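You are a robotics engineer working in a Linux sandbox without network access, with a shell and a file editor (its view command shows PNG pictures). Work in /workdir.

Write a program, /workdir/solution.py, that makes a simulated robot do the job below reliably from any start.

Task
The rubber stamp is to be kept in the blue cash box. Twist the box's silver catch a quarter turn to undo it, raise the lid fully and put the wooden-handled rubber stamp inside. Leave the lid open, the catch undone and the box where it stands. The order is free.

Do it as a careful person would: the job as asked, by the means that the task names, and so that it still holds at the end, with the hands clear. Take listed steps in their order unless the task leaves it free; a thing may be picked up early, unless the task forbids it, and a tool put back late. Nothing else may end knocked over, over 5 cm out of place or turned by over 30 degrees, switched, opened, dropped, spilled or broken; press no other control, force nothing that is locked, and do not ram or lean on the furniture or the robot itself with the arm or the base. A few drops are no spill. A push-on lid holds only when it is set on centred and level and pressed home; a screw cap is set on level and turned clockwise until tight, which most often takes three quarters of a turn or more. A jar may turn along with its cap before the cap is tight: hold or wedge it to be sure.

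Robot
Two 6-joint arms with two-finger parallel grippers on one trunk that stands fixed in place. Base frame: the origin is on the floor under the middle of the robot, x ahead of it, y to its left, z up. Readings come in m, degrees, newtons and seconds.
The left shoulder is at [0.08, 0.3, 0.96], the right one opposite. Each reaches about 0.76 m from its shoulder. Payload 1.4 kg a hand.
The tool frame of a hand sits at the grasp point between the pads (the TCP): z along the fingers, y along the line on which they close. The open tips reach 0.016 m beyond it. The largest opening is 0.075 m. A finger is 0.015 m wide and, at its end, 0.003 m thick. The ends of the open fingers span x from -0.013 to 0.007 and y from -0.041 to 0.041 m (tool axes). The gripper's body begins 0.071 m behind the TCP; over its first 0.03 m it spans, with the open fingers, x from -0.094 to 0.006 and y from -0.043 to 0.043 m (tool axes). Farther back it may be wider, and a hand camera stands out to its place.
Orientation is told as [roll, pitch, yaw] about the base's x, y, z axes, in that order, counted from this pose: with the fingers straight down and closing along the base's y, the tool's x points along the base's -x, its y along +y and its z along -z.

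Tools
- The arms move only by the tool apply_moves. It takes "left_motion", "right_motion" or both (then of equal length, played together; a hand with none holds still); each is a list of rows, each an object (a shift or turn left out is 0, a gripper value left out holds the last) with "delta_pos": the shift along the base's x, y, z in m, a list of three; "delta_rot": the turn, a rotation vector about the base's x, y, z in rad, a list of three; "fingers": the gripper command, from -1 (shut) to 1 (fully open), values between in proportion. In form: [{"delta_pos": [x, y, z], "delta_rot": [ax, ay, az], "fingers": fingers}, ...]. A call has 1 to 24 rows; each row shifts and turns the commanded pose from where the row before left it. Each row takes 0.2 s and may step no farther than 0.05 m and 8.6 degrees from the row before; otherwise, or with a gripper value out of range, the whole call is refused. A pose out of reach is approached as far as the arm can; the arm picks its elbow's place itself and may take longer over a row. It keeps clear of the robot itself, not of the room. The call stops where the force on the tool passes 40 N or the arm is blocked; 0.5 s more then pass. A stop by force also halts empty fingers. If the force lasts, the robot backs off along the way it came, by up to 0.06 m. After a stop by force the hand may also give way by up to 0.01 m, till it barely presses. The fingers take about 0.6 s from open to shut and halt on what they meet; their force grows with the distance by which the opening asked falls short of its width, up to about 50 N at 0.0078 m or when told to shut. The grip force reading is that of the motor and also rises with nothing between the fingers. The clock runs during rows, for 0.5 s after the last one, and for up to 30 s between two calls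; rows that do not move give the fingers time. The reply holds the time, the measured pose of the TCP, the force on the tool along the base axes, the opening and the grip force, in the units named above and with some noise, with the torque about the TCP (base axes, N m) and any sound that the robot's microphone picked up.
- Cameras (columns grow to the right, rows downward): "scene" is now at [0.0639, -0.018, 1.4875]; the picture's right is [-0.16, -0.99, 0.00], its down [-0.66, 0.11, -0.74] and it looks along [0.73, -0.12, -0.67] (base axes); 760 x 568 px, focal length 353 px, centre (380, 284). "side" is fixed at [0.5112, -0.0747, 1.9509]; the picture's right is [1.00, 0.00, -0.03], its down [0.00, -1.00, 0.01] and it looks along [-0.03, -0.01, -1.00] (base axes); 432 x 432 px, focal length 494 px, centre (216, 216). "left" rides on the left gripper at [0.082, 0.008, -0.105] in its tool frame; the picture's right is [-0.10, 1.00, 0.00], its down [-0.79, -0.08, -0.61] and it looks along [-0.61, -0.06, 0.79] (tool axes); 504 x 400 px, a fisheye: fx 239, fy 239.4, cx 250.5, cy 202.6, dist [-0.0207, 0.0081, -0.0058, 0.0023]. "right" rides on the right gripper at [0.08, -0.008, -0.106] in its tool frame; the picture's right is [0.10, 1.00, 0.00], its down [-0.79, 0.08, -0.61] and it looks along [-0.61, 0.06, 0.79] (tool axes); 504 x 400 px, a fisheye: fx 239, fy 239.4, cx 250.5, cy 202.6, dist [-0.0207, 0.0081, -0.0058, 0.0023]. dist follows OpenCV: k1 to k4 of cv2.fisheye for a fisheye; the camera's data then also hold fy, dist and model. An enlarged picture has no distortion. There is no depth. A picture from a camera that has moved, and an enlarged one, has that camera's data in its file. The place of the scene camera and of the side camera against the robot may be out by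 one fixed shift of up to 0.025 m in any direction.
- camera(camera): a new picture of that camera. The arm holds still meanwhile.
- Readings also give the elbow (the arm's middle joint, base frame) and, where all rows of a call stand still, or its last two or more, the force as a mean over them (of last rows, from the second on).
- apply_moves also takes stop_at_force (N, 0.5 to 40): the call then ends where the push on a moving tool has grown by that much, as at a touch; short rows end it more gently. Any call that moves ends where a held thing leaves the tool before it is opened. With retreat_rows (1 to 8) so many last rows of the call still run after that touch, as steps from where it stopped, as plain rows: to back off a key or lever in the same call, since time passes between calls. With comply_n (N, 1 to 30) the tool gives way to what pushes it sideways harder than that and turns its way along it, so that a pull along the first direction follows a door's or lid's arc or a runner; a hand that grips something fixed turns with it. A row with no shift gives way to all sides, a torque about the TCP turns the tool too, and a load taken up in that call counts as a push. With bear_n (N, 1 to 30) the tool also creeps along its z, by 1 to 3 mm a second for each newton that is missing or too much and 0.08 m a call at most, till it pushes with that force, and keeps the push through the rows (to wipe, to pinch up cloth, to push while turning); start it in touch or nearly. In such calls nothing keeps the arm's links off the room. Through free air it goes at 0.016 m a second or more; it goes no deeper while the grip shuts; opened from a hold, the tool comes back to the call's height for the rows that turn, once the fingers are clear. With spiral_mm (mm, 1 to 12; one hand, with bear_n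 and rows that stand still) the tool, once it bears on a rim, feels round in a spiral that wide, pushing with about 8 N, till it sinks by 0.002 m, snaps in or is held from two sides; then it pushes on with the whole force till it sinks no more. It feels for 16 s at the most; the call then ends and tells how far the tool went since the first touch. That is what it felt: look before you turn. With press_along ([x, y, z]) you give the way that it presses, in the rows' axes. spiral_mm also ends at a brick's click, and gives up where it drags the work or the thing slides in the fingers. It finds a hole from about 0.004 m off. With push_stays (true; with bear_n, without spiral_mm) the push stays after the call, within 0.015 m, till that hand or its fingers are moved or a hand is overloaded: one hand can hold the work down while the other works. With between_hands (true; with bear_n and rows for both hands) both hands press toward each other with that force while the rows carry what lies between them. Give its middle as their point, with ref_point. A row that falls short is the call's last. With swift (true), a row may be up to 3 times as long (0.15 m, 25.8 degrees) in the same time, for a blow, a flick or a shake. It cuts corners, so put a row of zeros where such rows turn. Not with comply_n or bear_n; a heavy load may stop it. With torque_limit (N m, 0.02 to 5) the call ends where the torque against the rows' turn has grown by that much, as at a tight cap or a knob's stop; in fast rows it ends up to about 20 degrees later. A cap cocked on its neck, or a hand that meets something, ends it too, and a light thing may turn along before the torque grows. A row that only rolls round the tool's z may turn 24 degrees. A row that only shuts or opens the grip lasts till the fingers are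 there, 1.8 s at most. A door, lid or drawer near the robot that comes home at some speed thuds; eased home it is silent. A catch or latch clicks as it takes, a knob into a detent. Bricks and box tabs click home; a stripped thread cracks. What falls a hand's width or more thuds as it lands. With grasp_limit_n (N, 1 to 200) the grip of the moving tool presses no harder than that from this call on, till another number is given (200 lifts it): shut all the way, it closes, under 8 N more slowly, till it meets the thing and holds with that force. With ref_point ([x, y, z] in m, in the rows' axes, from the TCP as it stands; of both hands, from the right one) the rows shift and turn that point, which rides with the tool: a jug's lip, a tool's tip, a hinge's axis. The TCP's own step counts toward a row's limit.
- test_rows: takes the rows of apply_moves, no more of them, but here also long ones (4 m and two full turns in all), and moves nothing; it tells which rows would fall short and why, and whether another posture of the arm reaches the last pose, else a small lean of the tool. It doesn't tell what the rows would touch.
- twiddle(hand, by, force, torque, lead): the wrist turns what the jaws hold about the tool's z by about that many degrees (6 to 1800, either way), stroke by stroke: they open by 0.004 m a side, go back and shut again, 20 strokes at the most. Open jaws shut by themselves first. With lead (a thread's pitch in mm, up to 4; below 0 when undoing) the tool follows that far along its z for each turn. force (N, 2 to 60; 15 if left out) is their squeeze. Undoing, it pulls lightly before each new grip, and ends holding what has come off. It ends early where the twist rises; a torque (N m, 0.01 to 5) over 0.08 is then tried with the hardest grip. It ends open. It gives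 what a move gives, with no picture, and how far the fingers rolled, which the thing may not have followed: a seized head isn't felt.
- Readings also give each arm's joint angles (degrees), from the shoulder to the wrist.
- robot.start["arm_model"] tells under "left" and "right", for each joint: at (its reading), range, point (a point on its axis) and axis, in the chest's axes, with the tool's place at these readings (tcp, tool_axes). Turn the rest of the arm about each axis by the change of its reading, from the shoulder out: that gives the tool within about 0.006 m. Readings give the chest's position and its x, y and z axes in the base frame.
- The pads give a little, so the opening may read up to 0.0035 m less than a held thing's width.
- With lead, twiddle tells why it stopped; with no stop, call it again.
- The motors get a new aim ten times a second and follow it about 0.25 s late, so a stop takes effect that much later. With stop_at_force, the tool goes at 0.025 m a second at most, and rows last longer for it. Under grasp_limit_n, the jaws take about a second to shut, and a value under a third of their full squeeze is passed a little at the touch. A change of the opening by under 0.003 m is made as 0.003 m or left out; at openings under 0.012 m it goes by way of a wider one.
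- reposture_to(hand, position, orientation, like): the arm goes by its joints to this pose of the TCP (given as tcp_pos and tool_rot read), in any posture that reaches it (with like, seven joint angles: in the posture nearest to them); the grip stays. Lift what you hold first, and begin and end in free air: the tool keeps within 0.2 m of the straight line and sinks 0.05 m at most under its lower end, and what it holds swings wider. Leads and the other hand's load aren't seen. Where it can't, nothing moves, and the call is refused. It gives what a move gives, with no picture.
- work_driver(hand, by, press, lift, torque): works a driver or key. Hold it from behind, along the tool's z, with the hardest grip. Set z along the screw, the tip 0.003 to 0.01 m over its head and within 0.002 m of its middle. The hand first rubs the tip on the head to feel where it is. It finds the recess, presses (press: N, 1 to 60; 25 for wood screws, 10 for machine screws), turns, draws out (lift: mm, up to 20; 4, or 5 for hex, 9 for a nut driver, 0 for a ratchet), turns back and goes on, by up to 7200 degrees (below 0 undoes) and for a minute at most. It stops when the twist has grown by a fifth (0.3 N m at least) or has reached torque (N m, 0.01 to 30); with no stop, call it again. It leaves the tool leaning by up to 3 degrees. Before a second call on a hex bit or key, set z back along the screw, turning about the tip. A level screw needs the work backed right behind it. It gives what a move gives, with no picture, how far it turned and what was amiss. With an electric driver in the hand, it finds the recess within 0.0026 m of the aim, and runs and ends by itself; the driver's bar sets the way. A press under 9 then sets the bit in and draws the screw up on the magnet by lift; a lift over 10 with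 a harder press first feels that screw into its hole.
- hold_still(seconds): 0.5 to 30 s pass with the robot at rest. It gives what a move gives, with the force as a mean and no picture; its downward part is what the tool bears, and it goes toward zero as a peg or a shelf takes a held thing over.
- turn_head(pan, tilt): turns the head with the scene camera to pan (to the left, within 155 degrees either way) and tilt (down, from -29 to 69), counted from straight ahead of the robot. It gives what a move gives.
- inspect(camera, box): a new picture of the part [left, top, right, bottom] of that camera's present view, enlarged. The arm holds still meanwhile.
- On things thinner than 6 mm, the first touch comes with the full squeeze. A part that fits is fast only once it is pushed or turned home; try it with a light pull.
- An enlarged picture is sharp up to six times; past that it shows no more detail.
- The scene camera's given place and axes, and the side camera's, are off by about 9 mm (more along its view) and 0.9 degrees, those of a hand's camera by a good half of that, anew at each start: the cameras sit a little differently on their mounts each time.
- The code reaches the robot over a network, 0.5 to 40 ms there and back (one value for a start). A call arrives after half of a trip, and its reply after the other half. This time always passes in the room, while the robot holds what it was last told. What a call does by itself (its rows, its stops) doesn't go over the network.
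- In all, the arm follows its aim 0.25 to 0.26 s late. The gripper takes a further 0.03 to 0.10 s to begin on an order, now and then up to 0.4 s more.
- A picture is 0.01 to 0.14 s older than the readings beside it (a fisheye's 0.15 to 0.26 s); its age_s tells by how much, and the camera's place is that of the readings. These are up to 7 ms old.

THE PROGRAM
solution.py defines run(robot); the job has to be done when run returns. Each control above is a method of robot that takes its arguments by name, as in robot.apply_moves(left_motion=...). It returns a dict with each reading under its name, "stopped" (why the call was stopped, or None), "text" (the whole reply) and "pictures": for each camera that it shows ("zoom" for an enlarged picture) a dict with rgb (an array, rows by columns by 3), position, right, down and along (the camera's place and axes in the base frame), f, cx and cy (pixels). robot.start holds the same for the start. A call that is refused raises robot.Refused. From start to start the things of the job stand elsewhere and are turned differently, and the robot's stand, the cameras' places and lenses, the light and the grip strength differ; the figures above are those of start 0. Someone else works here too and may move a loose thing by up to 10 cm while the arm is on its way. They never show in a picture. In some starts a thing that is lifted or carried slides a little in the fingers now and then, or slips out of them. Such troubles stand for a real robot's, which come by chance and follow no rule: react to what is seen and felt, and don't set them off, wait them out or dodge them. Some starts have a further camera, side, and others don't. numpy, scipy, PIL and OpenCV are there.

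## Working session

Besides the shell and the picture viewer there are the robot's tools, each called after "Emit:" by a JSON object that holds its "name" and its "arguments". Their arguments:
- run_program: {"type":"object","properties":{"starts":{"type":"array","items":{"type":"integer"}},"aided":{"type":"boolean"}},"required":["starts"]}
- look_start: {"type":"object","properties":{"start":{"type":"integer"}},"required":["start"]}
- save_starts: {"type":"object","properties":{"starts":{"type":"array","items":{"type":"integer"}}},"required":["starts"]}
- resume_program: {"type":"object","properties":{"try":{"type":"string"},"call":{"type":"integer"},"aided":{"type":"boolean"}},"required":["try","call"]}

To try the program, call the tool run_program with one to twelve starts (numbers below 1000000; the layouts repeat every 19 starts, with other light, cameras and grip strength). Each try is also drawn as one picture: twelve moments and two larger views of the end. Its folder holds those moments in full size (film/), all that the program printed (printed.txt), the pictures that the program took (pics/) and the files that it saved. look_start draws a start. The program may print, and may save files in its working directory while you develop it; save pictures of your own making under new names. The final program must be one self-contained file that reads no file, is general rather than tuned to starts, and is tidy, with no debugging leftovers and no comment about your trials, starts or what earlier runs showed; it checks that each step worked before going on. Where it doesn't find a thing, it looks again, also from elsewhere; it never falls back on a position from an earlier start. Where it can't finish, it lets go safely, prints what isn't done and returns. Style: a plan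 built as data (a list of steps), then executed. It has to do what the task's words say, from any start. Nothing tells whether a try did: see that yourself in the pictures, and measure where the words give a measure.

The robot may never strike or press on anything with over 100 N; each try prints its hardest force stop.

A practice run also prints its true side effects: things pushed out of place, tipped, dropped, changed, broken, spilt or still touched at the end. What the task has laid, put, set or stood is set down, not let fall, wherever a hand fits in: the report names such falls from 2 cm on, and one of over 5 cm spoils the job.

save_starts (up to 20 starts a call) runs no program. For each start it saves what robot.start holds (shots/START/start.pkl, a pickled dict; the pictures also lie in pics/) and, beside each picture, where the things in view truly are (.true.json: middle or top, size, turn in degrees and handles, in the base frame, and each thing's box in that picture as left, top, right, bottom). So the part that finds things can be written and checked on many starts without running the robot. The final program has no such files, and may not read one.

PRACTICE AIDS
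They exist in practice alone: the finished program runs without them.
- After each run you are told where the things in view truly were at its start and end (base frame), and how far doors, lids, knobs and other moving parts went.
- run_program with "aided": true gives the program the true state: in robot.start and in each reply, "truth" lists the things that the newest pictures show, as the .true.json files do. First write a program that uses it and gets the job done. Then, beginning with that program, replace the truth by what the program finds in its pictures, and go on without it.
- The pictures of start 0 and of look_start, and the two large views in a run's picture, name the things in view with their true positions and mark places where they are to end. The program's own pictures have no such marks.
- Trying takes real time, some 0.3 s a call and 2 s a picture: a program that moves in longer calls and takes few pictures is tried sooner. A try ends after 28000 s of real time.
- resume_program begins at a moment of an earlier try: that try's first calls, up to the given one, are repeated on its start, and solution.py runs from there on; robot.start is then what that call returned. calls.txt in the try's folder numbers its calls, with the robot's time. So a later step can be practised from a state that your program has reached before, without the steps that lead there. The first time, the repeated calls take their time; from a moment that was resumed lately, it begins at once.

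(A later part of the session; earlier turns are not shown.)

```bash
cd /workdir; cat src/a_kin.py src/b_shapes.py src/c_view.py
```

```text
import itertools
from collections import namedtuple

import cv2
import numpy as np
from scipy.ndimage import gaussian_filter1d, map_coordinates
from scipy.spatial.transform import Rotation

MM = 1e-3
X, Y, Z = np.eye(3)


class Trouble(Exception):
    """A step did not work out; the message says why."""


class Hopeless(Trouble):
    """A step did not work out, and trying it again at once would not help."""


# ---------------------------------------------------------------- poses

def rot(axis, degrees):
    K, angle = np.cross(np.eye(3), axis), np.radians(degrees)[..., None, None]
    return np.eye(3) + np.sin(angle) * K + (1 - np.cos(angle)) * (K @ K)


def pose(R=np.eye(3), p=np.zeros(3)):
    p = np.asarray(p, float)
    T = np.zeros(np.broadcast_shapes(R.shape[:-2], p.shape[:-1]) + (4, 4))
    T[..., :3, :3], T[..., :3, 3], T[..., 3, 3] = R, p, 1
    return T


def inv(T):
    return np.linalg.inv(T)


def apply(T, points):
    """Points carried by one pose, or by each of a stack of poses."""
    points = np.asarray(points, float)
    moved = points @ np.swapaxes(T[..., :3, :3], -1, -2)
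    return moved + (T[..., :3, 3] if points.ndim == 1 else T[..., None, :3, 3])


def stand(x, y, yaw, z=0):
    return pose(rot(Z, yaw), np.stack(np.broadcast_arrays(x, y, z), -1))


def yaw_of(T):
    return np.degrees(np.arctan2(T[1, 0], T[0, 0]))


def turn_about(point, R):
    return pose(R, point - R @ point)


def twist(x, about):
    """The small motion x (shift, rotation vector) about a point."""
    return pose(p=x[:3]) @ turn_about(about, Rotation.from_rotvec(x[3:]).as_matrix())


def difference(A, B):
    """Shift and rotation vector that lead from pose B to pose A."""
    return np.r_[A[:3, 3] - B[:3, 3], Rotation.from_matrix(A[:3, :3] @ B[:3, :3].T).as_rotvec()]


def unit(v):
    return v / np.linalg.norm(v, axis=-1, keepdims=True)


def dot(a, b):
    return np.sum(a * b, -1)


def ramp(a, low, high):
    return np.clip((a - low) / (high - low), 0, 1)


def search(score, middle, span, first=400, size=60, rounds=7):
    """The best row of parameters within middle +- span and its score, by random trials that close in."""
    random, middle, span = np.random.default_rng(0), np.asarray(middle, float), np.asarray(span, float)
    trials = np.vstack([middle, middle + span * random.uniform(-1, 1, (first, len(span)))])
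    for k in range(rounds):
        best = trials[np.argsort(-score(trials))[:size // 8]]
        trials = np.resize(best, (size, len(span))) + random.normal(size=(size, len(span))) * span * 0.2 * 0.7 ** k
        trials = np.vstack([best, np.clip(trials, middle - span, middle + span)])
    scores = score(trials)
    return trials[np.argmax(scores)], scores.max()


# ---------------------------------------------------------------- the arms

SHOULDER = {'left': np.array([0.06, 0.3, 0.96]), 'right': np.array([0.06, -0.3, 0.96])}
UPPER_ARM, FOREARM, WRIST, PALM = 0.264, np.array([0.245, 0, 0.06]), 0.074, np.array([0.044, 0, 0.1663])
Q_LOW, Q_HIGH = np.array([-148, -88, 18, -88, -88, -118.]), np.array([148, 118, 175, 88, 88, 118.])
STRAIGHT_ELBOW, STEADY_ELBOW = np.degrees(np.arctan2(FOREARM[2], FOREARM[0])), 26

# Joint angles are readings. The functions here take anything for an arm that tells, as a Build does,
# where its shoulder lies and what has to be added to its readings.
Build = namedtuple('Build', 'shoulder error')


def chain(arm, q):
    """Tool pose, the joints' places and the wrist link's axes at joint angles q (degrees)."""
    q = q + arm.error
    R = rot(Z, q[..., 0])
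    joints = [arm.shoulder + R @ (0.02 * X)]
    for angle, link in ((q[..., 1], UPPER_ARM * Z), (q[..., 2] - 90, FOREARM), (q[..., 3], WRIST * X)):
        R = R @ rot(Y, angle)
        joints.append(joints[-1] + R @ link)
    tool = R @ rot(Z, q[..., 4]) @ rot(X, q[..., 5]) @ rot(Y, 90)
    return pose(tool, joints[-1] + tool @ PALM), joints, R


def fk(arm, q):
    return chain(arm, q)[0]


def ik(arm, T, least_elbow=Q_LOW[2]):
    """Joint angles for tool poses. Past the arm's reach the elbow angle falls below its least by a degree for each mm."""
    x, y, z = T[..., :3, 0], T[..., :3, 1], T[..., :3, 2]
    w = T[..., :3, 3] - T[..., :3, :3] @ PALM - arm.shoulder
    swing = np.arctan2(w[..., 1], w[..., 0])
    c, s = np.cos(swing), np.sin(swing)
    pitch = np.arctan2(-z[..., 2], c * z[..., 0] + s * z[..., 1])
    out = np.hypot(w[..., 0], w[..., 1]) - 0.02 - WRIST * np.cos(pitch)
    height = w[..., 2] + WRIST * np.sin(pitch)
    span, fore = np.hypot(out, height), np.linalg.norm(FOREARM)
    least_bend = np.radians(least_elbow + arm.error[2] - STRAIGHT_ELBOW)
    longest = np.sqrt(UPPER_ARM ** 2 + fore ** 2 + 2 * UPPER_ARM * fore * np.cos(least_bend))
    bend = np.arccos(np.clip((np.minimum(span, longest) ** 2 - UPPER_ARM ** 2 - fore ** 2) / (2 * UPPER_ARM * fore), -1, 1))
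    lean = np.arctan2(out, height) - np.arctan2(fore * np.sin(bend), UPPER_ARM + fore * np.cos(bend))
    elbow = bend + np.radians(STRAIGHT_ELBOW)
    up = np.stack([c * np.sin(pitch), s * np.sin(pitch), np.cos(pitch)], -1)
    q = np.degrees(np.stack([swing, lean, elbow, pitch - lean - elbow + np.pi / 2,
                             np.arcsin(np.clip(c * z[..., 1] - s * z[..., 0], -1, 1)),
                             np.arctan2(np.sum(y * up, -1), -np.sum(x * up, -1))], -1))
    q = (q - arm.error + 180) % 360 - 180
    q[..., 2] -= np.maximum(span - longest, 0) / MM
    return q


def nearest_angles(arm, T):
    """The joint angles within their limits that come closest to a tool pose, with the elbow bent enough to hold still."""
    q = np.clip(ik(arm, T, STEADY_ELBOW), Q_LOW, Q_HIGH)
    q[2] = max(q[2], STEADY_ELBOW)
    return q


def jacobian(arm, q):
    """The tool's shift and turn for each degree of each joint."""
    return np.stack([difference(moved, fk(arm, q)) / 0.01 for moved in fk(arm, q + 0.01 * np.eye(6))], 1)


def joint_room(q):
    """Degrees to the nearest joint limit."""
    return np.minimum(q - Q_LOW, Q_HIGH - q).min(-1)

# ---------------------------------------------------------------- shapes

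def block(*bounds):
    """An upright cuboid as its low and high corner, from x, y and z bounds in mm."""
    return np.reshape(bounds, (3, 2)).T * MM


def distance(points, cuboid):
    """Signed distance from points to a cuboid."""
    x, y, z = (np.abs(points[..., k] - middle) - half
               for k, (middle, half) in enumerate(zip(cuboid.mean(0), np.ptp(cuboid, axis=0) / 2)))
    outside = np.sqrt(np.maximum(x, 0) ** 2 + np.maximum(y, 0) ** 2 + np.maximum(z, 0) ** 2)
    return outside + np.minimum(np.maximum(np.maximum(x, y), z), 0)


def corners(cuboid):
    return np.array(list(itertools.product(*cuboid.T)))


def surface(cuboid, step):
    axes = [np.linspace(a, b, int((b - a) / step) + 2) for a, b in cuboid.T]
    grid = np.stack(np.meshgrid(*axes, indexing='ij'), -1).reshape(-1, 3)
    return grid[((grid == cuboid[0]) | (grid == cuboid[1])).any(1)]


# The box's frame lies under its middle; the catch is on its -x face and the hinge on its +x face.
TABLE_Z, FLOOR_OF_TRAY = 0.9, 0.003
SHUT_BOX, TRAY, LID = block(-85, 85, -125, 125, 0, 80), block(-85, 85, -125, 125, 0, 55), block(-85, 85, -125, 125, 55, 80)
TAB, PIN = block(-100, -85, -95, -41, 59, 65), block(-97, -85, -2.5, 2.5, 58, 63)
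WING, WING_SWEEP = block(-112, -93, -2.5, 2.5, 16, 42), block(-112, -85, -13, 13, 16, 42)
HOOK, HOOK_NOSE = block(-92.5, -89.5, 7, 13, 38, 70), block(-92.5, -89.5, -5, 13, 64.5, 70)
HOOK_SWEEP = block(-92.5, -85, -8, 43, 16, 72)
HINGE_BARS = [block(85, 90, -93, -50, 52, 58), block(85, 90, 50, 93, 52, 58)]
HINGE, CATCH_PIVOT = np.array([87, 0, 55]) * MM, np.array([-91, 0, 29]) * MM
LID_OPEN, CATCH_UNDONE = 105, 90


def lid_pose(angle):
    return turn_about(HINGE, rot(Y, angle))


def catch_pose(angle):
    return turn_about(CATCH_PIVOT, rot(-X, angle))


def box_parts(box, lid):
    return [(box, TRAY), (box, WING_SWEEP), (box @ lid_pose(lid), LID), (box @ lid_pose(lid), TAB)]


def hollow_box(box, lid=LID_OPEN):
    walls = [block(-85, -81, -125, 125, 0, 55), block(81, 85, -125, 125, 0, 55),
             block(-85, 85, -125, -121, 0, 55), block(-85, 85, 121, 125, 0, 55)]
    return [(box, wall) for wall in walls] + box_parts(box, lid)[1:]


# The stamp's frame lies under its block. It rests upright, on a long side or on an end.
STAMP_BLOCK, STAMP_NECK, STAMP_HANDLE = block(-31, 31, -16, 16, 0, 19), block(-6, 6, -6, 6, 19, 44), block(-15, 15, -15, 15, 19, 78)
KNOB, KNOB_RADIUS = 0.063 * Z, 0.015
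STAMP_POINTS = np.vstack([surface(STAMP_BLOCK, 0.016), KNOB + KNOB_RADIUS * np.vstack([np.eye(3), -np.eye(3)])])
RESTS = [pose(), pose(rot(X, 91), [0, 0.03, 0.016]), pose(rot(Y, 110), [-0.02, 0, 0.0355])]


def upright(stamp):
    return stamp[2, 2] > 0.9


def stamp_parts(stamp):
    """The stamp as an obstacle, with some room to spare: it tips easily."""
    return [(stamp, part + [[-0.01], [0.01]]) for part in (STAMP_BLOCK, STAMP_HANDLE)]


FULL_OPENING, TIP_Z = 0.075, 0.016


def finger_outline():
    """Points on the finger that lies on the +y side of the shut gripper, closer together towards its tip."""
    points = []
    for z in (16, 14, 12, 9, 6, 2, -3, -8, -14, -21, -28, -36, -45, -54, -64):
        back = np.interp(-z, [-16, 0, 14, 34, 46, 53], [-7, -20, -34, -55, -75, -97])
        front, thick = np.interp(-z, [-16, 64], [6, 8]), np.interp(-z, [-16, 0, 10, 52], [3, 5, 7.5, 22])
        points += itertools.product(np.linspace(back, front, 6 if z > -5 else 8), (0, thick), [z])
    return np.array(points) * MM


FINGER = finger_outline()
GRIPPER_BODY = surface(block(-100, 8, -43, 43, -90, -64), 0.018)
HAND_BALLS = np.array([(84, 0, -109, 24), (50, 0, -107, 11), (25, 0, -107, 11), (-85, 0, -98, 18),
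                       (-44, 0, -105, 33), (-44, 0, -135, 33), (-44, 0, -166, 36)]) * MM


def finger_points(opening):
    one = FINGER + opening / 2 * Y
    return np.vstack([one, one * [1, -1, 1]])


def arm_balls(arm, q, opening, stride=1):
    """Centres and radii of balls that fill the arm and the hand."""
    tool, (_, elbow, wrist, knuckle), axes = chain(arm, q)
    points = np.vstack([finger_points(opening), GRIPPER_BODY])[::stride]
    links = [elbow + t * (wrist - elbow) for t in np.linspace(0, 1, 7)]
    links += [(wrist + knuckle) / 2, knuckle + 0.03 * axes[..., 2], knuckle + 0.065 * axes[..., 2]]
    centres = np.concatenate([apply(tool, np.vstack([points, HAND_BALLS[:, :3]])), np.stack(links, -2)], -2)
    return centres, np.r_[np.zeros(len(points)), HAND_BALLS[:, 3], 0.06, 0.06, np.full(8, 0.042)]


def furniture(edge):
    """Bounds that enclose the robot's trunk and neck, the sideboard whose front edge is at this x, and the things along its back."""
    robot = [block(-300, 175, -410, 410, 0, 865), block(-100, 100, -80, 80, 0, 1600)]
    sideboard = [block(-60, 650, -1000, 1000, 0, 900), block(405, 650, -1000, 1000, 0, 1200)]
    return [(pose(), part) for part in robot] + [(pose(p=edge * X), part) for part in sideboard]


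# Bounds that enclose the flat things on the sideboard's left half, and the side wall.
CLUTTER = [(pose(), block(640, 900, 70, 520, 0, 917)), (pose(), block(-500, 1100, -1000, -610, 0, 2000))]


def arm_bounds(arm, q):
    """Cuboids that enclose an arm and its hand."""
    tool, joints, _ = chain(arm, q)
    plane = pose(rot(Z, q[0]), arm.shoulder)
    joints = apply(inv(plane), joints)
    return [(tool, block(-100, 110, -60, 60, -240, 16)), (plane, np.array([joints.min(0) - 0.06, joints.max(0) + 0.06]))]


def nearest(points, obstacles, radii=0):
    """The least distance (mm) from each set of points to the obstacles, each a pose and a cuboid."""
    points, least = points.astype(np.float32), np.inf
    for frame, cuboid in obstacles:
        local = apply(inv(frame).astype(np.float32), points)
        least = np.minimum(least, (distance(local, cuboid.astype(np.float32)) - np.float32(radii)).min(-1))
    return least / MM


def in_sight(eyes, points, obstacles):
    """For each eye and each point, whether the line between them misses the obstacles."""
    clear = np.ones((len(eyes), len(points)), bool)
    for frame, cuboid in obstacles:
        start, end = apply(inv(frame), eyes)[:, None], apply(inv(frame), points)
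        crossings = (cuboid[:, None, None] - start) / (end - start + 1e-12)
        enter, leave = crossings.min(0).max(-1), crossings.max(0).min(-1)
        clear &= (enter > leave) | (enter > 0.995) | (leave < 0)
    return clear


def clearance(arm, q, opening, obstacles, stride=1):
    centres, radii = arm_balls(arm, q, opening, stride)
    return nearest(centres, obstacles, radii)

# ---------------------------------------------------------------- pictures

def blur(image, pixels):
    return cv2.GaussianBlur(image, (0, 0), pixels)


class View:
    """A picture with its lens; pose is the camera's place in the base frame."""

    def __init__(self, picture):
        self.rgb = blur(picture['rgb'].astype(np.float32), 0.7)
        u, _, vt = np.linalg.svd(np.stack([picture['right'], picture['down'], picture['along']], 1))
        self.pose = pose(u @ vt, picture['position'])
        self.focal = np.array([picture['f'], picture.get('fy', picture['f'])])
        self.centre = np.array([picture['cx'], picture['cy']]) - 0.5
        self.fisheye = np.r_[picture['dist'][::-1], 1] if picture.get('model') == 'fisheye' else None
        self.blue = 2 * np.log((self.rgb[..., 2] + 6) / (self.rgb[..., 1] + 6))
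        self.red = np.log((self.rgb[..., 0] + 4) / (self.rgb[..., 1] + 4))
        self.light = np.log(self.rgb.mean(2) + 8)
        self.hidden = np.zeros(self.light.shape, np.float32)

    def project(self, points):
        """Pixels of points given in the camera's frame."""
        if self.fisheye is None:
            scale = 1 / np.maximum(points[..., 2], MM)
        else:
            r = np.hypot(points[..., 0], points[..., 1]) + 1e-9
            angle = np.arctan2(r, points[..., 2])
            scale = angle * np.polyval(self.fisheye, angle ** 2) / r
        return self.centre + self.focal * points[..., :2] * scale[..., None]

    def rays(self, pixels):
        """Unit rays in the camera's frame."""
        m = (np.asarray(pixels, float) - self.centre) / self.focal
        r = np.linalg.norm(m, axis=-1, keepdims=True) + 1e-9
        angle = np.arctan(r)
        for _ in range(0 if self.fisheye is None else 6):
            angle = r / np.polyval(self.fisheye, angle ** 2)
        return np.concatenate([m / r * np.sin(angle), np.cos(angle)], -1)

    @staticmethod
    def at(image, pixels):
        return map_coordinates(image, [pixels[..., 1], pixels[..., 0]], order=1, mode='nearest')

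    def shows(self, pixels):
        size = np.array(self.light.shape[::-1])
        inside = np.all((pixels > 3) & (pixels < size - 4), -1) & (self.at(self.hidden, pixels) < 0.1)
        if self.fisheye is not None:
            inside &= np.linalg.norm(pixels - self.centre, axis=-1) < size[0] / 2 - 5
        return inside
< truncated lines 358-433 >
...hould show as an outline: a face seen at a glancing angle mirrors the room.
    """
    points, tangent, facing, outward = placed_edges(M, edges)
    pixels = view.project(points)
    use = (facing.min(0) < 0) & view.shows(pixels) & (unit(points)[:, 2] > 0.3)
    points, pixels, outline = points[use], pixels[use], facing.max(0)[use] > -0.02
    along = unit(view.project(points + MM * tangent[use]) - pixels)
    normal = along[:, ::-1] * [1, -1]
    normal *= np.sign(dot(normal, view.project(points + MM * outward[use]) - pixels))[:, None]
    steps = np.arange(-reach - 4, reach + 4.1, 0.5)
    grid = pixels[:, None] + steps[:, None] * normal[:, None]
    blue, light = (np.mean([view.at(image, grid + k * along[:, None]) for k in (-1.5, 0, 1.5)], 0)
                   for image in (view.blue, view.light))
    slope = 6 * np.hypot(gaussian_filter1d(light, 1.2, order=1), 0.4 * gaussian_filter1d(blue, 1.2, order=1))
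    before, after = np.roll(slope, 1, 1), np.roll(slope, -1, 1)
    inner, outer = (np.roll(gaussian_filter1d(blue, 2), k, 1) for k in (6, -6))
    as_outline = ramp(inner - outer, 0.15, 0.6) * ramp(inner, -0.9, -0.4) * ramp(-outer, -0.1, 0.35)
    as_crease = 0.6 * ramp(np.minimum(inner, outer), -0.7, -0.3) * ramp(np.maximum(inner, outer), -0.1, 0.2)
    weight = ramp(slope, 0.06, 0.3) * np.where(outline[:, None], as_outline, as_crease)
    weight *= (slope >= np.maximum(before, after)) & view.shows(grid) & (np.abs(steps) <= reach)
    offset = steps + np.clip(0.25 * (before - after) / np.minimum(before - 2 * slope + after, -1e-6), -0.5, 0.5)
    best = np.argsort(-weight, axis=1)[:, :4]
    sure = outline * (0.1 + ramp(-facing.min(0)[use], 0.15, 0.5))
    return edges[use, 0], pixels, normal, np.take_along_axis(offset, best, 1), np.take_along_axis(weight, best, 1), sure


def fit_edges(view, place, spread, edges):
    """Fits x so that the edges, put into the camera's frame by place(x), lie on the picture's.

    spread is how far x may be from zero. Returns x, its covariance and the share of the outline that was found.
    """
    x, random = np.zeros(len(spread)), np.random.default_rng(0)
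    for reach, widths, tries in ((50, (16, 11, 8, 5, 3), 40), (16, (6, 4, 3, 2, 1.5), 13),
                                 (5, (2, 1.2, 0.8), 1), (3, (0.8, 0.6, 0.6), 1)):
        points, pixels, normal, offset, weight, sure = edge_candidates(view, place(x), edges, reach)
        if sure.sum() < 12:
            return x, np.diag(spread ** 2), 0
        J = np.stack([np.sum((view.project(apply(place(x + 1e-5 * e), points)) - pixels) * normal, 1) / 1e-5
                      for e in np.eye(len(x))], 1)
        moves = random.normal(size=(tries, len(x))) * spread * reach / 70
        moves[0] = 0
        for width in np.repeat(widths, 3):
            gap = offset - (moves @ J.T)[..., None]
            vote = weight * np.exp(-0.5 * (gap / width) ** 2)
            total = vote.sum(2)
            trust = total / (total + 0.1) / (3 * width) ** 2
            pull = trust * (vote * gap).sum(2) / (total + 1e-9)
            stiffness = (trust[:, None] * J.T) @ J + np.diag(spread ** -2)
            moves += np.linalg.solve(stiffness, (pull @ J - (x + moves) / spread ** 2)[..., None])[..., 0]
        best = np.argmax(vote.max(2).sum(1) - np.sum(((x + moves) / spread) ** 2, 1))
        x = x + moves[best]
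    return x, np.linalg.inv(stiffness[best]), np.average(total[best] > 0.1, weights=sure)


def blue_cover(view):
    """A score for how well a box, at a pose in the camera's frame and with its lid at an angle, covers the picture's blue."""
    votes = cv2.resize((ramp(view.blue, -0.25, 0.15) - 0.5) * (1 - view.hidden), None, None, 1 / 3, 1 / 3, cv2.INTER_AREA)

    def score(M, lid):
        mask = np.zeros(votes.shape, np.uint8)
        for frame, cuboid in ((M, TRAY), (M @ lid_pose(lid), LID)):
            cv2.fillConvexPoly(mask, view.hull(apply(frame, corners(cuboid)), 1 / 3), 1)
        return votes[mask > 0].sum()

    return score


def spine(part):
    """Points along the middle of a long cuboid."""
    size = np.ptp(part, axis=0)
    return part.mean(0) + np.linspace(-0.4, 0.4, 9)[:, None] * size * (size == size.max())


def silver_votes(view, M):
    """How well the silver parts of the shut box, at pose M in the camera's frame, show where they should."""
    points = np.array([[spine(part) + shift for shift in 2 * MM * np.array([0 * Z, Z, -Z, Y, -Y])]
                       for part in (TAB, WING, HOOK, *HINGE_BARS)])
    flat, eye = points.reshape(-1, 3), inv(M)[None, :3, 3]
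    pixels = view.project(apply(M, flat))
    seen = in_sight(eye, flat, [(pose(), SHUT_BOX + [[-1.5 * MM], [1.5 * MM]])])[0] & view.shows(pixels)
    on_box = ~in_sight(eye, 2 * flat - eye, [(pose(), SHUT_BOX + [[3 * MM], [-3 * MM]])])[0]
    blue = view.at(view.blue, pixels)
    votes = seen * (ramp(-blue, -0.25, 0) * np.maximum(ramp(blue, -0.95, -0.7), on_box) - 0.45)
    return votes.reshape(points.shape[:3]).sum(2).max(1).sum()


def edge_map(width, *images):
    """The edges of blurred images, each as a vector at twice the angle of its slope, so that their sign plays no part."""
    slopes = sum(np.square(cv2.Sobel(image, -1, 1, 0) + 1j * cv2.Sobel(image, -1, 0, 1)) * (width / 8) ** 2 for image in images)
    strongest = cv2.dilate(np.abs(slopes), np.ones((2 * int(2 * width) + 1,) * 2))
    edges = slopes / (0.018 ** 2 + 0.5 * np.abs(slopes) + 0.5 * strongest)
    return np.dstack([edges.real, edges.imag]).astype(np.float32)


def catch_angle(view, M):
    """How far the catch of the box at pose M in the camera's frame is turned, by its edges; None if they are not there."""
    mm = view.focal[0] * MM / np.linalg.norm(apply(M, CATCH_PIVOT))
    width, angles = max(0.45 * mm, 0.8), np.arange(-10, 101, 2.5)
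    edges = blur(edge_map(width, blur(view.light, width), 0.5 * blur(view.blue, 1.3 * width)), 0.4 * mm)
    poses, shifts = M @ catch_pose(angles), np.array(list(itertools.product(np.linspace(-3, 3, 9), repeat=2)))
    scores = -0.005 * dot(shifts, shifts)[:, None]
    for part in (WING, HOOK, HOOK_NOSE):
        points, tangent, facing, _ = placed_edges(poses, cuboid_edges(part, 0.002, 0.002))
        pixels = view.project(points)
        u, v = np.moveaxis(unit(view.project(points + MM * tangent) - pixels), -1, 0)
        pixels = pixels + mm * shifts[:, None, None]
        match = view.at(edges[..., 0], pixels) * (v * v - u * u) - view.at(edges[..., 1], pixels) * 2 * u * v
        weight = (facing.min(0) < 0) * np.where(facing.max(0) > 0, 1, 0.5)
        scores = scores + np.sum(match * weight * view.shows(pixels), 2) / weight.sum(1) / 3
    return angles[np.argmax(scores.max(0))] if scores.max() > 0.2 else None


def front_edge(view, camera):
    """The x of the sideboard's front edge: there the colour changes all along a line."""
    x, y = np.meshgrid(np.arange(0.34, 0.62, 0.002), np.arange(-0.45, 0.3, 0.004), indexing='ij')
    pixels = view.project(apply(inv(camera), np.stack([x, y, 0 * x + TABLE_Z], -1)))
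    colours = np.ma.masked_array([view.at(image, pixels) for image in (view.light, view.red, view.blue / 2)], [~view.shows(pixels)] * 3)
    steps = np.ma.median(colours[:, 6:] - colours[:, :-6], 2).filled(0)
    return x[3 + np.argmax(np.linalg.norm(steps, axis=0)), 0]


def bare_table(view, camera):
    """Points of the table top, 1 cm apart, and for each its distance from anything that is not plain bare wood."""
    x, y = np.meshgrid(np.arange(0.36, 0.9, 0.002), np.arange(-0.55, 0.5, 0.002), indexing='ij')
    points = np.stack([x, y, 0 * x + TABLE_Z], -1)
    pixels = view.project(apply(inv(camera), points))
    red, blue, light = (blur(view.at(image, pixels), 1) for image in (view.red, view.blue, view.light))
    wood = view.shows(pixels) & (red > 0.15) & (blue < -0.8) & (x > front_edge(view, camera) + 0.02)
    bare = wood & (np.abs(red - np.median(red[wood])) < 0.12) & (np.abs(blue - np.median(blue[wood])) < 0.45)
    _, labels, stats, _ = cv2.connectedComponentsWithStats((bare & (light - blur(light, 6) > -0.06)).astype(np.uint8), None, None, None, 4)
    top = np.isin(labels, [k for k in range(1, len(stats)) if stats[k, cv2.CC_STAT_HEIGHT] > 70])
    free = 0.002 * cv2.distanceTransform(np.pad(top, 1).astype(np.uint8), cv2.DIST_L2, 3)[1:-1, 1:-1]
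    return points[::5, ::5].reshape(-1, 3), free[::5, ::5].ravel()


def find_fingertips(view):
    """The pixels of the two open fingertips, which stand dark against the room; None if unclear."""
    grey = view.rgb.mean(2)
    rows, columns = grey.shape
    room = np.median(grey[rows // 4:rows // 2, columns // 3:2 * columns // 3])
    tips = []
    for half in (slice(0, columns // 2), slice(columns // 2, columns)):
        part = grey[:, half]
        finger = np.percentile(part[rows // 2:3 * rows // 4], 8)
        _, labels, stats, _ = cv2.connectedComponentsWithStats((part < (room + finger) / 2).astype(np.uint8))
        if finger > 0.7 * room or len(stats) < 2:
            return None
        v, u = np.nonzero(labels == 1 + np.argmax(stats[1:, cv2.CC_STAT_AREA]))
        if v.min() < rows // 6 or np.sum(v < v.min() + 20) > 550:
            return None
        tips.append([half.start + u[v < v.min() + 3].mean(), v.min()])
    return np.array(tips)



def closed(mask, pixels):
    """A mask with its gaps of up to this width filled."""
    return cv2.morphologyEx(mask.astype(np.float32), cv2.MORPH_CLOSE, np.ones((2 * int(pixels / 2) + 1,) * 2))


def stamp_wood(view, mm):
    """2 where the picture shows the stamp's wood or rubber, 1 for its label and the paler wood of the table, 0 elsewhere.

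    mm is the size of a millimetre in pixels.
    """
    red = blur(view.red, max(0.7 * mm, 0.7))
    wood = ramp(red, 0.12, 0.2) * ramp(-red, -0.68, -0.58) * ramp(-view.blue, 0.6, 0.9) * (1 - view.hidden)
    usual = np.median(red[wood > 0.9]) if np.any(wood > 0.9) else 0
    rubber = ramp(red - usual, 0.15, 0.25) * ramp(-red, -1.1, -0.95) * ramp(view.blue, -1.3, -1) * (1 - view.hidden)
    table = (wood * (np.abs(red - usual) < 0.07)).astype(np.float32) + 1e-4
    width = 2 * int(40 * mm) + 1
    usual = cv2.blur(table * np.clip(red, usual - 0.07, usual + 0.07), (width, width)) / cv2.blur(table, (width, width))
    wood = np.minimum(wood + rubber, 1)
    label, before_blue = closed(wood, 11 * mm), 2 * closed(view.blue > 0.3, 50 * mm)
    not_blue = ramp(-view.blue, 0, 0.3) * (1 - view.hidden)
    return np.maximum(wood * (1 + ramp(red - usual, 0.01, 0.055)), not_blue * np.maximum(label, before_blue))


BLOCK_EDGES = cuboid_edges(block(-30.5, 30.5, -15.5, 15.5, 3, 18.5), 0.0075)
# Balls that trace the handle: height, radius, and how fast the radius grows with the height.
HANDLE = np.array([(23, 7.7, -0.06), (28, 7.4, -0.06), (33, 7.1, -0.06), (45, 8.9, 0.39), (50, 10.8, 0.39), (55, 12.8, 0.39)])
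CROWN = np.radians([-15, 5, 25, 45, 65, 82])
STAMP_PARTS = np.s_[:12], np.s_[12:24], np.s_[24:]


def stamp_outline(M):
    """For stamps at poses M in a camera's frame: points on their edges, outward normals, which are seen, which are outline."""
    axis, knob = M[:, None, :3, 2], apply(M, KNOB)[:, None]
    sight = unit(knob)
    side = np.cross(axis, sight)
    length = np.linalg.norm(side, axis=-1) + 1e-6
    side, up = side / length[..., None], np.cross(sight, side) / length[..., None]
    lean = np.concatenate([-np.arcsin(np.clip(HANDLE[:, 2] / length, -1, 1)), CROWN + 0 * length], 1)[..., None]
    heights, radii = np.r_[HANDLE[:, 0] * MM, KNOB[2] + 0 * CROWN], np.r_[HANDLE[:, 1] * MM, KNOB_RADIUS + 0 * CROWN]
    centres = apply(M, heights[:, None] * Z)
    normals = [np.sin(lean) * up + sign * np.cos(lean) * side for sign in (-1, 1)]
    handle = np.concatenate([centres + radii[:, None] * normal for normal in normals], 1)
    rims, tangent, facing, outward = placed_edges(M, BLOCK_EDGES)
    across = unit(np.cross(tangent, rims))
    points = np.concatenate([handle, rims], 1)
    normals = np.concatenate(normals + [across * np.sign(dot(across, outward))[..., None]], 1)
    every = np.ones(handle.shape[:2], bool)
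    seen, rays = np.c_[every, facing.min(0) < 0], unit(points)
    from_below = dot(axis[:, 0], apply(M, STAMP_BLOCK[1] * Z))[:, None] > 0
    for k in (1, 4, 6):
        clear = dot(centres[:, k], centres[:, k])[:, None] - dot(rays, centres[:, k, None]) ** 2 > (0.9 * radii[k]) ** 2
        seen &= clear | from_below & np.c_[~every, np.ones(rims.shape[:2], bool)]
    local, sight = (handle - M[:, None, :3, 3]) @ M[:, :3, :3], handle @ M[:, :3, :3]
    for level in STAMP_BLOCK[:, 2]:
        crossing = local + sight * (level - local[..., 2:]) / (sight[..., 2:] + 1e-9)
        seen[:, :handle.shape[1]] &= ~from_below | (np.abs(crossing[..., :2]) > STAMP_BLOCK[1, :2]).any(-1)
    return points, normals, seen, np.c_[every, facing.max(0) > 0]


class StampFinder:
    """Scores stamp poses in one picture by the edges and by the hue of the wood."""

    def __init__(self, view, reach):
        self.view, self.mm = view, view.focal[0] * MM / reach
        self.wood = stamp_wood(view, self.mm)
        width = max(0.7 * self.mm, 0.8)
        edges = edge_map(width, blur(view.light, width), 2 * blur(view.red, 1.3 * width))
        self.sharp = np.dstack([edges, self.wood]).astype(np.float32)
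        self.soft = blur(self.sharp, 2.5 * self.mm) * np.float32([2, 2, 1])

    def score(self, M, maps):
        points, normals, seen, outline = stamp_outline(M)
        pixels = self.view.project(points)
        step = self.view.project(points + 3 * MM * normals) - pixels
        on, inner, outer, hidden = (cv2.remap(image, (pixels + k * step).astype(np.float32), None, cv2.INTER_LINEAR)
                                    for image, k in ((maps, 0), (maps, -1), (maps, 1), (self.view.hidden, 0)))
        u, v = np.moveaxis(unit(step + 1e-9), -1, 0)
        edge = on[..., 0] * (u * u - v * v) + on[..., 1] * 2 * u * v
        hue = np.clip(inner[..., 2] - np.maximum(outer[..., 2], 0.8), -1, 1)
        weight = seen * (1 - hidden) * np.where(outline, 1, 0.3)
        agreement = weight * (edge * np.minimum(inner[..., 2] + 0.2, 1) + 0.5 * outline * hue)
        parts = np.stack([agreement[:, part].sum(1) / (weight[:, part].sum(1) + 1.5) for part in STAMP_PARTS])
        return 0.7 * parts.mean(0) + 0.3 * parts.min(0)

    def fit(self, place, span, first=1200):
        """The best parameters for place, which gives poses in the camera's frame, and their score."""
        rough, _ = search(lambda P: self.score(place(P), self.soft), 0 * span, span, first, rounds=5)
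        return search(lambda P: self.score(place(P), self.sharp), rough, 0.25 * span, size=80, rounds=8)

    def hints(self):
        """Pixels of the patches whose hue is most like the stamp's, best first."""
        patches = blur(self.wood, 8 * self.mm)
        v, u = np.nonzero((patches == cv2.dilate(patches, np.ones((int(50 * self.mm),) * 2))) & (patches > 0.4))
        return np.c_[u, v][np.argsort(-patches[v, u])]
```

```bash
cd /workdir; sed -n 48,132p src/c_view.py; cat src/d_arm.py
```

```text
        inside = np.all((pixels > 3) & (pixels < size - 4), -1) & (self.at(self.hidden, pixels) < 0.1)
        if self.fisheye is not None:
            inside &= np.linalg.norm(pixels - self.centre, axis=-1) < size[0] / 2 - 5
        return inside

    def leeway(self):
        """A function that tells how many pixels points in the camera's frame lie inside the usable picture."""
        pad = 300
        usable = np.pad(self.shows(np.indices(self.light.shape)[::-1].transpose(1, 2, 0)), pad).astype(np.uint8)
        depth = cv2.distanceTransform(usable, cv2.DIST_L2, 3) - cv2.distanceTransform(1 - usable, cv2.DIST_L2, 3)
        return lambda points: self.at(depth, pad + self.project(unit(points) + np.maximum(-unit(points), 0) * Z))

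    def frame(self, points, grow=0.55):
        """The part of the picture to enlarge for points in the camera's frame."""
        pixels, size = self.project(points), np.array(self.light.shape[::-1])
        half = np.clip(np.max(np.ptp(pixels, axis=0) / size) * grow + 0.01, 0.08, 0.5) * size
        middle = np.clip((pixels.min(0) + pixels.max(0)) / 2, half, size - half)
        return np.r_[middle - half, middle + half]

    def hull(self, points, scale=1):
        return cv2.convexHull(np.round(np.clip(self.project(points) * scale, -4000, 4000)).astype(np.int32))

    def hide(self, points, grow):
        """Marks what lies behind a convex body (points in the camera's frame) as unseen."""
        points = points[points[:, 2] > 0.01]
        if len(points) > 2:
            hull = self.hull(points)
            cv2.fillConvexPoly(self.hidden, hull, 1)
            cv2.polylines(self.hidden, [hull], True, 1, 2 * grow)

    def hide_before(self, point, obstacles):
        """Hides those obstacles that may stand between the camera and a point, all in the camera's frame."""
        for frame, (low, high) in obstacles:
            both = apply(inv(frame), [point, np.zeros(3)])
            if not np.any((both < low).all(0) | (both > high).all(0)):
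                self.hide(apply(frame, surface(np.array([low, high]), 0.03)), 2)


def take_picture(robot, camera, zoom=None):
    if zoom is None:
        return View(robot.camera(camera=camera)['pictures'][camera])
    return View(robot.inspect(camera=camera, box=[int(v) for v in zoom])['pictures']['zoom'])


def cuboid_edges(cuboid, step=0.005, margin=0.004):
    """Points along the twelve edges, each with its tangent and the normals of the two faces there."""
    rows, axes = [], np.eye(3)
    for a, i, j in ((0, 1, 2), (1, 2, 0), (2, 0, 1)):
        for t in np.arange(cuboid[0, a] + margin, cuboid[1, a] - 0.75 * margin, step):
            for u, v in itertools.product((0, 1), repeat=2):
                point = t * axes[a] + cuboid[u, i] * axes[i] + cuboid[v, j] * axes[j]
                rows.append([point, axes[a], (2 * u - 1) * axes[i], (2 * v - 1) * axes[j]])
    return np.array(rows)


def placed_edges(M, edges):
    """For edges at poses M in a camera's frame: points, tangents, how their two faces look away, and outward directions."""
    points = apply(M, edges[:, 0])
    tangent, first, second = (edges[:, k] @ np.swapaxes(M[..., :3, :3], -1, -2) for k in (1, 2, 3))
    return points, tangent, np.stack([dot(first, unit(points)), dot(second, unit(points))]), first + second


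def box_edges(M, lid):
    """The edges of the box, at pose M in the camera's frame, without those that overlap its other half in the picture."""
    if lid == 0:
        return cuboid_edges(SHUT_BOX)
    turn = lid_pose(lid)
    tray, top = cuboid_edges(TRAY), cuboid_edges(LID) @ turn[:3, :3].T
    top[:, 0] += turn[:3, 3]
    kept = []
    for edges, other in ((tray, (turn, LID)), (top, (pose(), TRAY))):
        eye, grown = inv(M)[:3, 3], (other[0], other[1] + [[-0.008], [0.008]])
        kept.append(edges[in_sight(eye[None], eye + 9 * (edges[:, 0] - eye), [grown])[0]])
    return np.vstack(kept)


def edge_candidates(view, M, edges, reach):
    """Looks across each visible model edge for the outline or a crease of a blue body.

    Also tells how surely each should show as an outline: a face seen at a glancing angle mirrors the room.
    """
    points, tangent, facing, outward = placed_edges(M, edges)
    pixels = view.project(points)
    use = (facing.min(0) < 0) & view.shows(pixels) & (unit(points)[:, 2] > 0.3)
    points, pixels, outline = points[use], pixels[use], facing.max(0)[use] > -0.02


# ---------------------------------------------------------------- what is known

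# Each joint's reading has a fixed offset, and some play and sag that change as the arm moves (degrees).
# Each camera is off its given place by a shift and a turn (m, rad).
OFFSET, PLAY = np.array([0.6, 0.3, 0.4, 3, 1.8, 1.8]), np.array([0.15, 0.2, 0.3, 0.3, 0.4, 0.3])
MOUNT, HEAD = np.array([0.0035, 0.0035, 0.0065, 0.008, 0.008, 0.008]), np.repeat([0.016, 0.013], 3)
SPREADS = {'left offset': OFFSET, 'left play': PLAY, 'left mount': MOUNT,
           'right offset': OFFSET, 'right play': PLAY, 'right mount': MOUNT,
           'head': HEAD, 'box': np.zeros(3), 'home': np.zeros(3)}
SLOT_ENDS = np.cumsum([len(spread) for spread in SPREADS.values()])
SLOTS = {name: slice(end - len(SPREADS[name]), end) for name, end in zip(SPREADS, SLOT_ENDS)}


class Belief:
    """A Kalman filter over the errors of the joints' readings and of the cameras' places.

    It also holds the x, y and yaw of the box and of its home, the place where it stood before it was touched.
    """

    def __init__(self):
        self.cov = np.diag(np.concatenate(list(SPREADS.values())) ** 2)
        self.mean = np.zeros(len(self.cov))

    def part(self, slot, mean=None):
        return (self.mean if mean is None else mean)[SLOTS[slot]]

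    def place(self, slot, mean=None):
        return stand(*self.part(slot, mean), TABLE_Z)

    def loosen(self, slot, spread):
        self.cov[SLOTS[slot], SLOTS[slot]] += np.diag(np.square(spread))

    def fade(self, slot, keep):
        """Keeps only a share of what has been learnt of one kind of error."""
        for values in (self.mean, self.cov, self.cov.T):
            values[SLOTS[slot]] *= keep
        self.loosen(slot, SPREADS[slot] * np.sqrt(1 - keep ** 2))

    def move(self, slot, place, spread=(0, 0, 0)):
        self.mean[SLOTS[slot]] = place[0, 3], place[1, 3], yaw_of(place)
        self.loosen(slot, spread)

    def mark_home(self):
        for values in (self.mean, self.cov, self.cov.T):
            values[SLOTS['home']] = values[SLOTS['box']]

    def slopes(self, predict):
        now = predict(self.mean)
        return np.stack([(predict(self.mean + 1e-5 * e) - now) / 1e-5 for e in np.eye(len(self.mean))], 1)

    def take_in(self, predict, seen, noise):
        """Takes in a measurement that predict gives for a state of the filter. False if it is too unlikely."""
        H, surprise = self.slopes(predict), seen - predict(self.mean)
        weights = inv(H @ self.cov @ H.T + noise ** 2 * np.eye(len(H)))
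        if surprise @ weights @ surprise > 40:
            return False
        gain = self.cov @ H.T @ weights
        self.mean += gain @ surprise
        self.cov -= gain @ H @ self.cov
        return True

    def see_box(self, view, camera, lid):
        """Fits the box's edges in a picture; camera gives its pose for a state of the filter. False if they are not there."""
        M = inv(camera(self.mean)) @ self.place('box')
        H = self.slopes(lambda mean: difference(inv(camera(mean)) @ self.place('box', mean), M))
        root = np.linalg.cholesky(H @ self.cov @ H.T + np.diag(np.repeat([0.5 * MM, 0.003], 3) ** 2))
        u, cov, share = fit_edges(view, lambda u: twist(root @ u, M[:3, 3]) @ M, np.ones(6), box_edges(M, lid))
        if share < 0.7:
            return False
        gain = self.cov @ H.T @ inv(root).T
        self.mean += gain @ u
        self.cov -= gain @ (np.eye(6) - cov) @ gain.T
        return True


# ---------------------------------------------------------------- moving the arms

FRICTION_LAG = np.array([0.17, 0.55, 0.4, 0.25, 0.3, 0.22])
STIFFNESS = np.array([90, 90, 90, 20, 20, 15.])
MOST_LEAD = 0.058
TIP_ZOOM = [160, 130, 350, 280]


def rows_needed(arm, path, pace):
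    """How many rows of apply_moves each small step of a path of joint angles takes, at pace degrees a row."""
    tools = fk(arm, path)
    shift = np.linalg.norm(np.diff(tools[:, :3, 3], axis=0), axis=1)
    turn = np.linalg.norm(np.diff(tools[:, :3, :3], axis=0), axis=(1, 2)) / np.sqrt(2)
    return np.max([np.abs(np.diff(path, axis=0)).max(1) / pace, shift / 0.046, np.degrees(turn) / 8], 0)


def drive(paths, pace=6.5):
    """Leads one arm or both through rows of joint angles, by at most pace degrees a row."""
    arms = list(paths)
    qs = [np.array([nearest_angles(arm.nominal, arm.aim) for arm in arms])]
    for goals in zip(*paths.values()):
        goals = np.array([arm.command(q) for arm, q in zip(arms, goals)])
        rows = max(8 * rows_needed(arm.nominal, np.linspace(qs[-1][k], goals[k], 9), pace).max() for k, arm in enumerate(arms))
        qs += list(np.linspace(qs[-1], goals, 2 + int(rows))[1:])
    for first in range(1, len(qs), 24):
        motions = {}
        for k, arm in enumerate(arms):
            aims = [arm.aim] + [fk(arm.nominal, q[k]) for q in qs[first:first + 24]]
            steps = [difference(after, before).tolist() for before, after in zip(aims, aims[1:])]
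            motions[arm.hand + '_motion'] = [{'delta_pos': step[:3], 'delta_rot': step[3:]} for step in steps]
            arm.aim = aims[-1]
        reply = arms[0].robot.apply_moves(**motions)
        cut_short = reply['stopped'] or ('a pose was out of reach' if 'out of reach' in reply['text'] else None)
        for arm in arms:
            arm.take(reply)
            arm.settled = False
            if cut_short:
                arm.aim, arm.aim_known = arm.read_pose, False
        if cut_short:
            raise Trouble(cut_short)


class Arm:
    """One arm, as far as its camera has shown how it truly is."""

    def __init__(self, robot, hand, belief):
        self.robot, self.hand, self.belief, self.nominal = robot, hand, belief, Build(SHOULDER[hand], np.zeros(6))
        self.take(robot.start)
        self.first_q, self.aim, self.aim_known, self.calibrated, self.settled = self.q, self.read_pose, False, False, True
        self.lag = np.array([-FRICTION_LAG, FRICTION_LAG])
        self.lens = View(robot.start['pictures'][hand])
        self.given_eye = inv(self.lens.pose) @ self.read_pose

    def take(self, reply):
        R = Rotation.from_euler('xyz', reply[self.hand + '_tool_rot'], degrees=True).as_matrix() @ rot(Y, 180)
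        self.read_pose = pose(R, reply[self.hand + '_tcp_pos'])
        self.q = ik(self.nominal, self.read_pose)
        self.q[2] = max(self.q[2], Q_LOW[2])
        self.opening = reply[self.hand + '_opening']

    def build(self, mean=None):
        """The arm in a state of the filter. In its first posture the offsets leave the fingertips where they are read."""
        offset, play = (self.belief.part(self.hand + kind, mean) for kind in (' offset', ' play'))
        read, true = fk(self.nominal, np.array([self.first_q, self.first_q + offset]))[:, :3, 3]
        return Build(self.nominal.shoulder + read - true, offset + play)

    def mounted_eye(self, mean=None):
        """The tool's pose in the frame of the hand's camera."""
        return twist(self.belief.part(self.hand + ' mount', mean), np.zeros(3)) @ self.given_eye

    def camera(self, mean=None):
        return fk(self.build(mean), self.q) @ inv(self.mounted_eye(mean))

    shoulder = property(lambda self: self.build().shoulder)
    error = property(lambda self: self.build().error)
    tool = property(lambda self: fk(self, self.q))
    eye = property(mounted_eye)

    def command(self, q):
        """The nearest joint angles that can be asked for. An elbow that is too straight is bent with the tool kept in line."""
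        return nearest_angles(self.nominal, fk(self.nominal, q)) if q[2] < STEADY_ELBOW else np.clip(q, Q_LOW, Q_HIGH)

    def anchor(self):
        """In free air, sets the commanded pose outright if it is not known."""
        if not self.aim_known:
            angles = Rotation.from_matrix(self.aim[:3, :3] @ rot(Y, 180)).as_euler('xyz', degrees=True)
            self.take(self.robot.reposture_to(hand=self.hand, position=self.aim[:3, 3].tolist(), orientation=angles.tolist()))
            self.aim_known = True

    def travel(self, path):
        """A move through free air, after which the joints' lag and play are no longer as well known."""
        self.belief.fade(self.hand + ' play', np.exp(-np.abs(path[-1] - self.q).max() / 80))
        self.lag = np.array([-FRICTION_LAG, FRICTION_LAG]) + self.lag.mean(0) / 2
        drive({self: path})

    def leads(self, tools, forces=None, pad=TIP_Z * Z):
        """Commands for tool poses: ahead of each joint by its lag, and by its give under a force at a point of the tool."""
        path, last = [], self.q
        for k, tool in enumerate(tools):
            q = nearest_angles(self, tool)
            up = ramp(q - last, -0.12, 0.12)
            path.append(q + (1 - up) * self.lag[0] + up * self.lag[1])
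            if forces is not None:
                J = jacobian(self, q)
                give = np.degrees(np.degrees(np.r_[forces[k], np.cross(tool[:3, :3] @ pad, forces[k])] @ J) / STIFFNESS)
                lead = path[-1] - q + give
                path[-1] = q + lead / max(np.linalg.norm(J[:3] @ lead) / MOST_LEAD, 1)
            last = q
        return path

    def slide(self, tools, forces=None, pad=TIP_Z * Z, pace=1.5):
        drive({self: self.leads(tools, forces, pad)}, pace)

    def creep(self, tool, tries=2, within=MM):
        """A short, exact move in free air. It learns how far each joint trails its command, going down and going up."""
        goal, weights = nearest_angles(self, tool), np.repeat([1, 0.15], 3)
        tool, J = fk(self, goal), weights[:, None] * jacobian(self, goal)
        for _ in range(tries):
            up = ramp(goal - self.q, -0.12, 0.12)
            self.slide([tool])
            short = np.linalg.solve(J.T @ J + (0.5 * MM) ** 2 * np.eye(6), J.T @ (weights * difference(tool, self.tool)))
            lag = np.clip(self.lag + 0.7 * np.array([1 - up, up]) * short, -2, 2)
            self.lag = np.array([np.minimum(lag[0], lag.mean(0)), np.maximum(lag[1], lag.mean(0))])
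            if np.linalg.norm(self.tool[:3, 3] - tool[:3, 3]) < within:
                break

    def grip(self, opening, newtons=200):
        rows = [{'fingers': 2 * min(opening / FULL_OPENING, 1) - 1}]
        self.take(self.robot.apply_moves(**{self.hand + '_motion': rows}, grasp_limit_n=newtons))

    def hide_hand(self, view):
        view.hidden[:] = 0
        for part in np.split(finger_points(self.opening), 2) + [surface(block(-100, 8, -60, 60, -90, -62), 0.02)]:
            view.hide(apply(self.eye, part), 5)
        return view

    def view(self, zoom=None):
        """A picture from the hand. It is older than the readings, so the arm first has to come to rest."""
        if not self.settled:
            self.take(self.robot.hold_still(seconds=0.5))
            self.settled = True
        return self.hide_hand(take_picture(self.robot, self.hand, zoom))

    def calibrate(self):
        """Finds from the open fingertips how the camera sits on the hand."""
        view = self.view(TIP_ZOOM)
        seen = find_fingertips(view)
        if seen is None:
            return
        tips = np.array([[5 * MM, side * (self.opening / 2 + 2.3 * MM), TIP_Z] for side in (-1, 1)])
        self.calibrated = self.belief.take_in(lambda mean: view.project(apply(self.mounted_eye(mean), tips)).ravel(), seen.ravel(), 0.7)
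```

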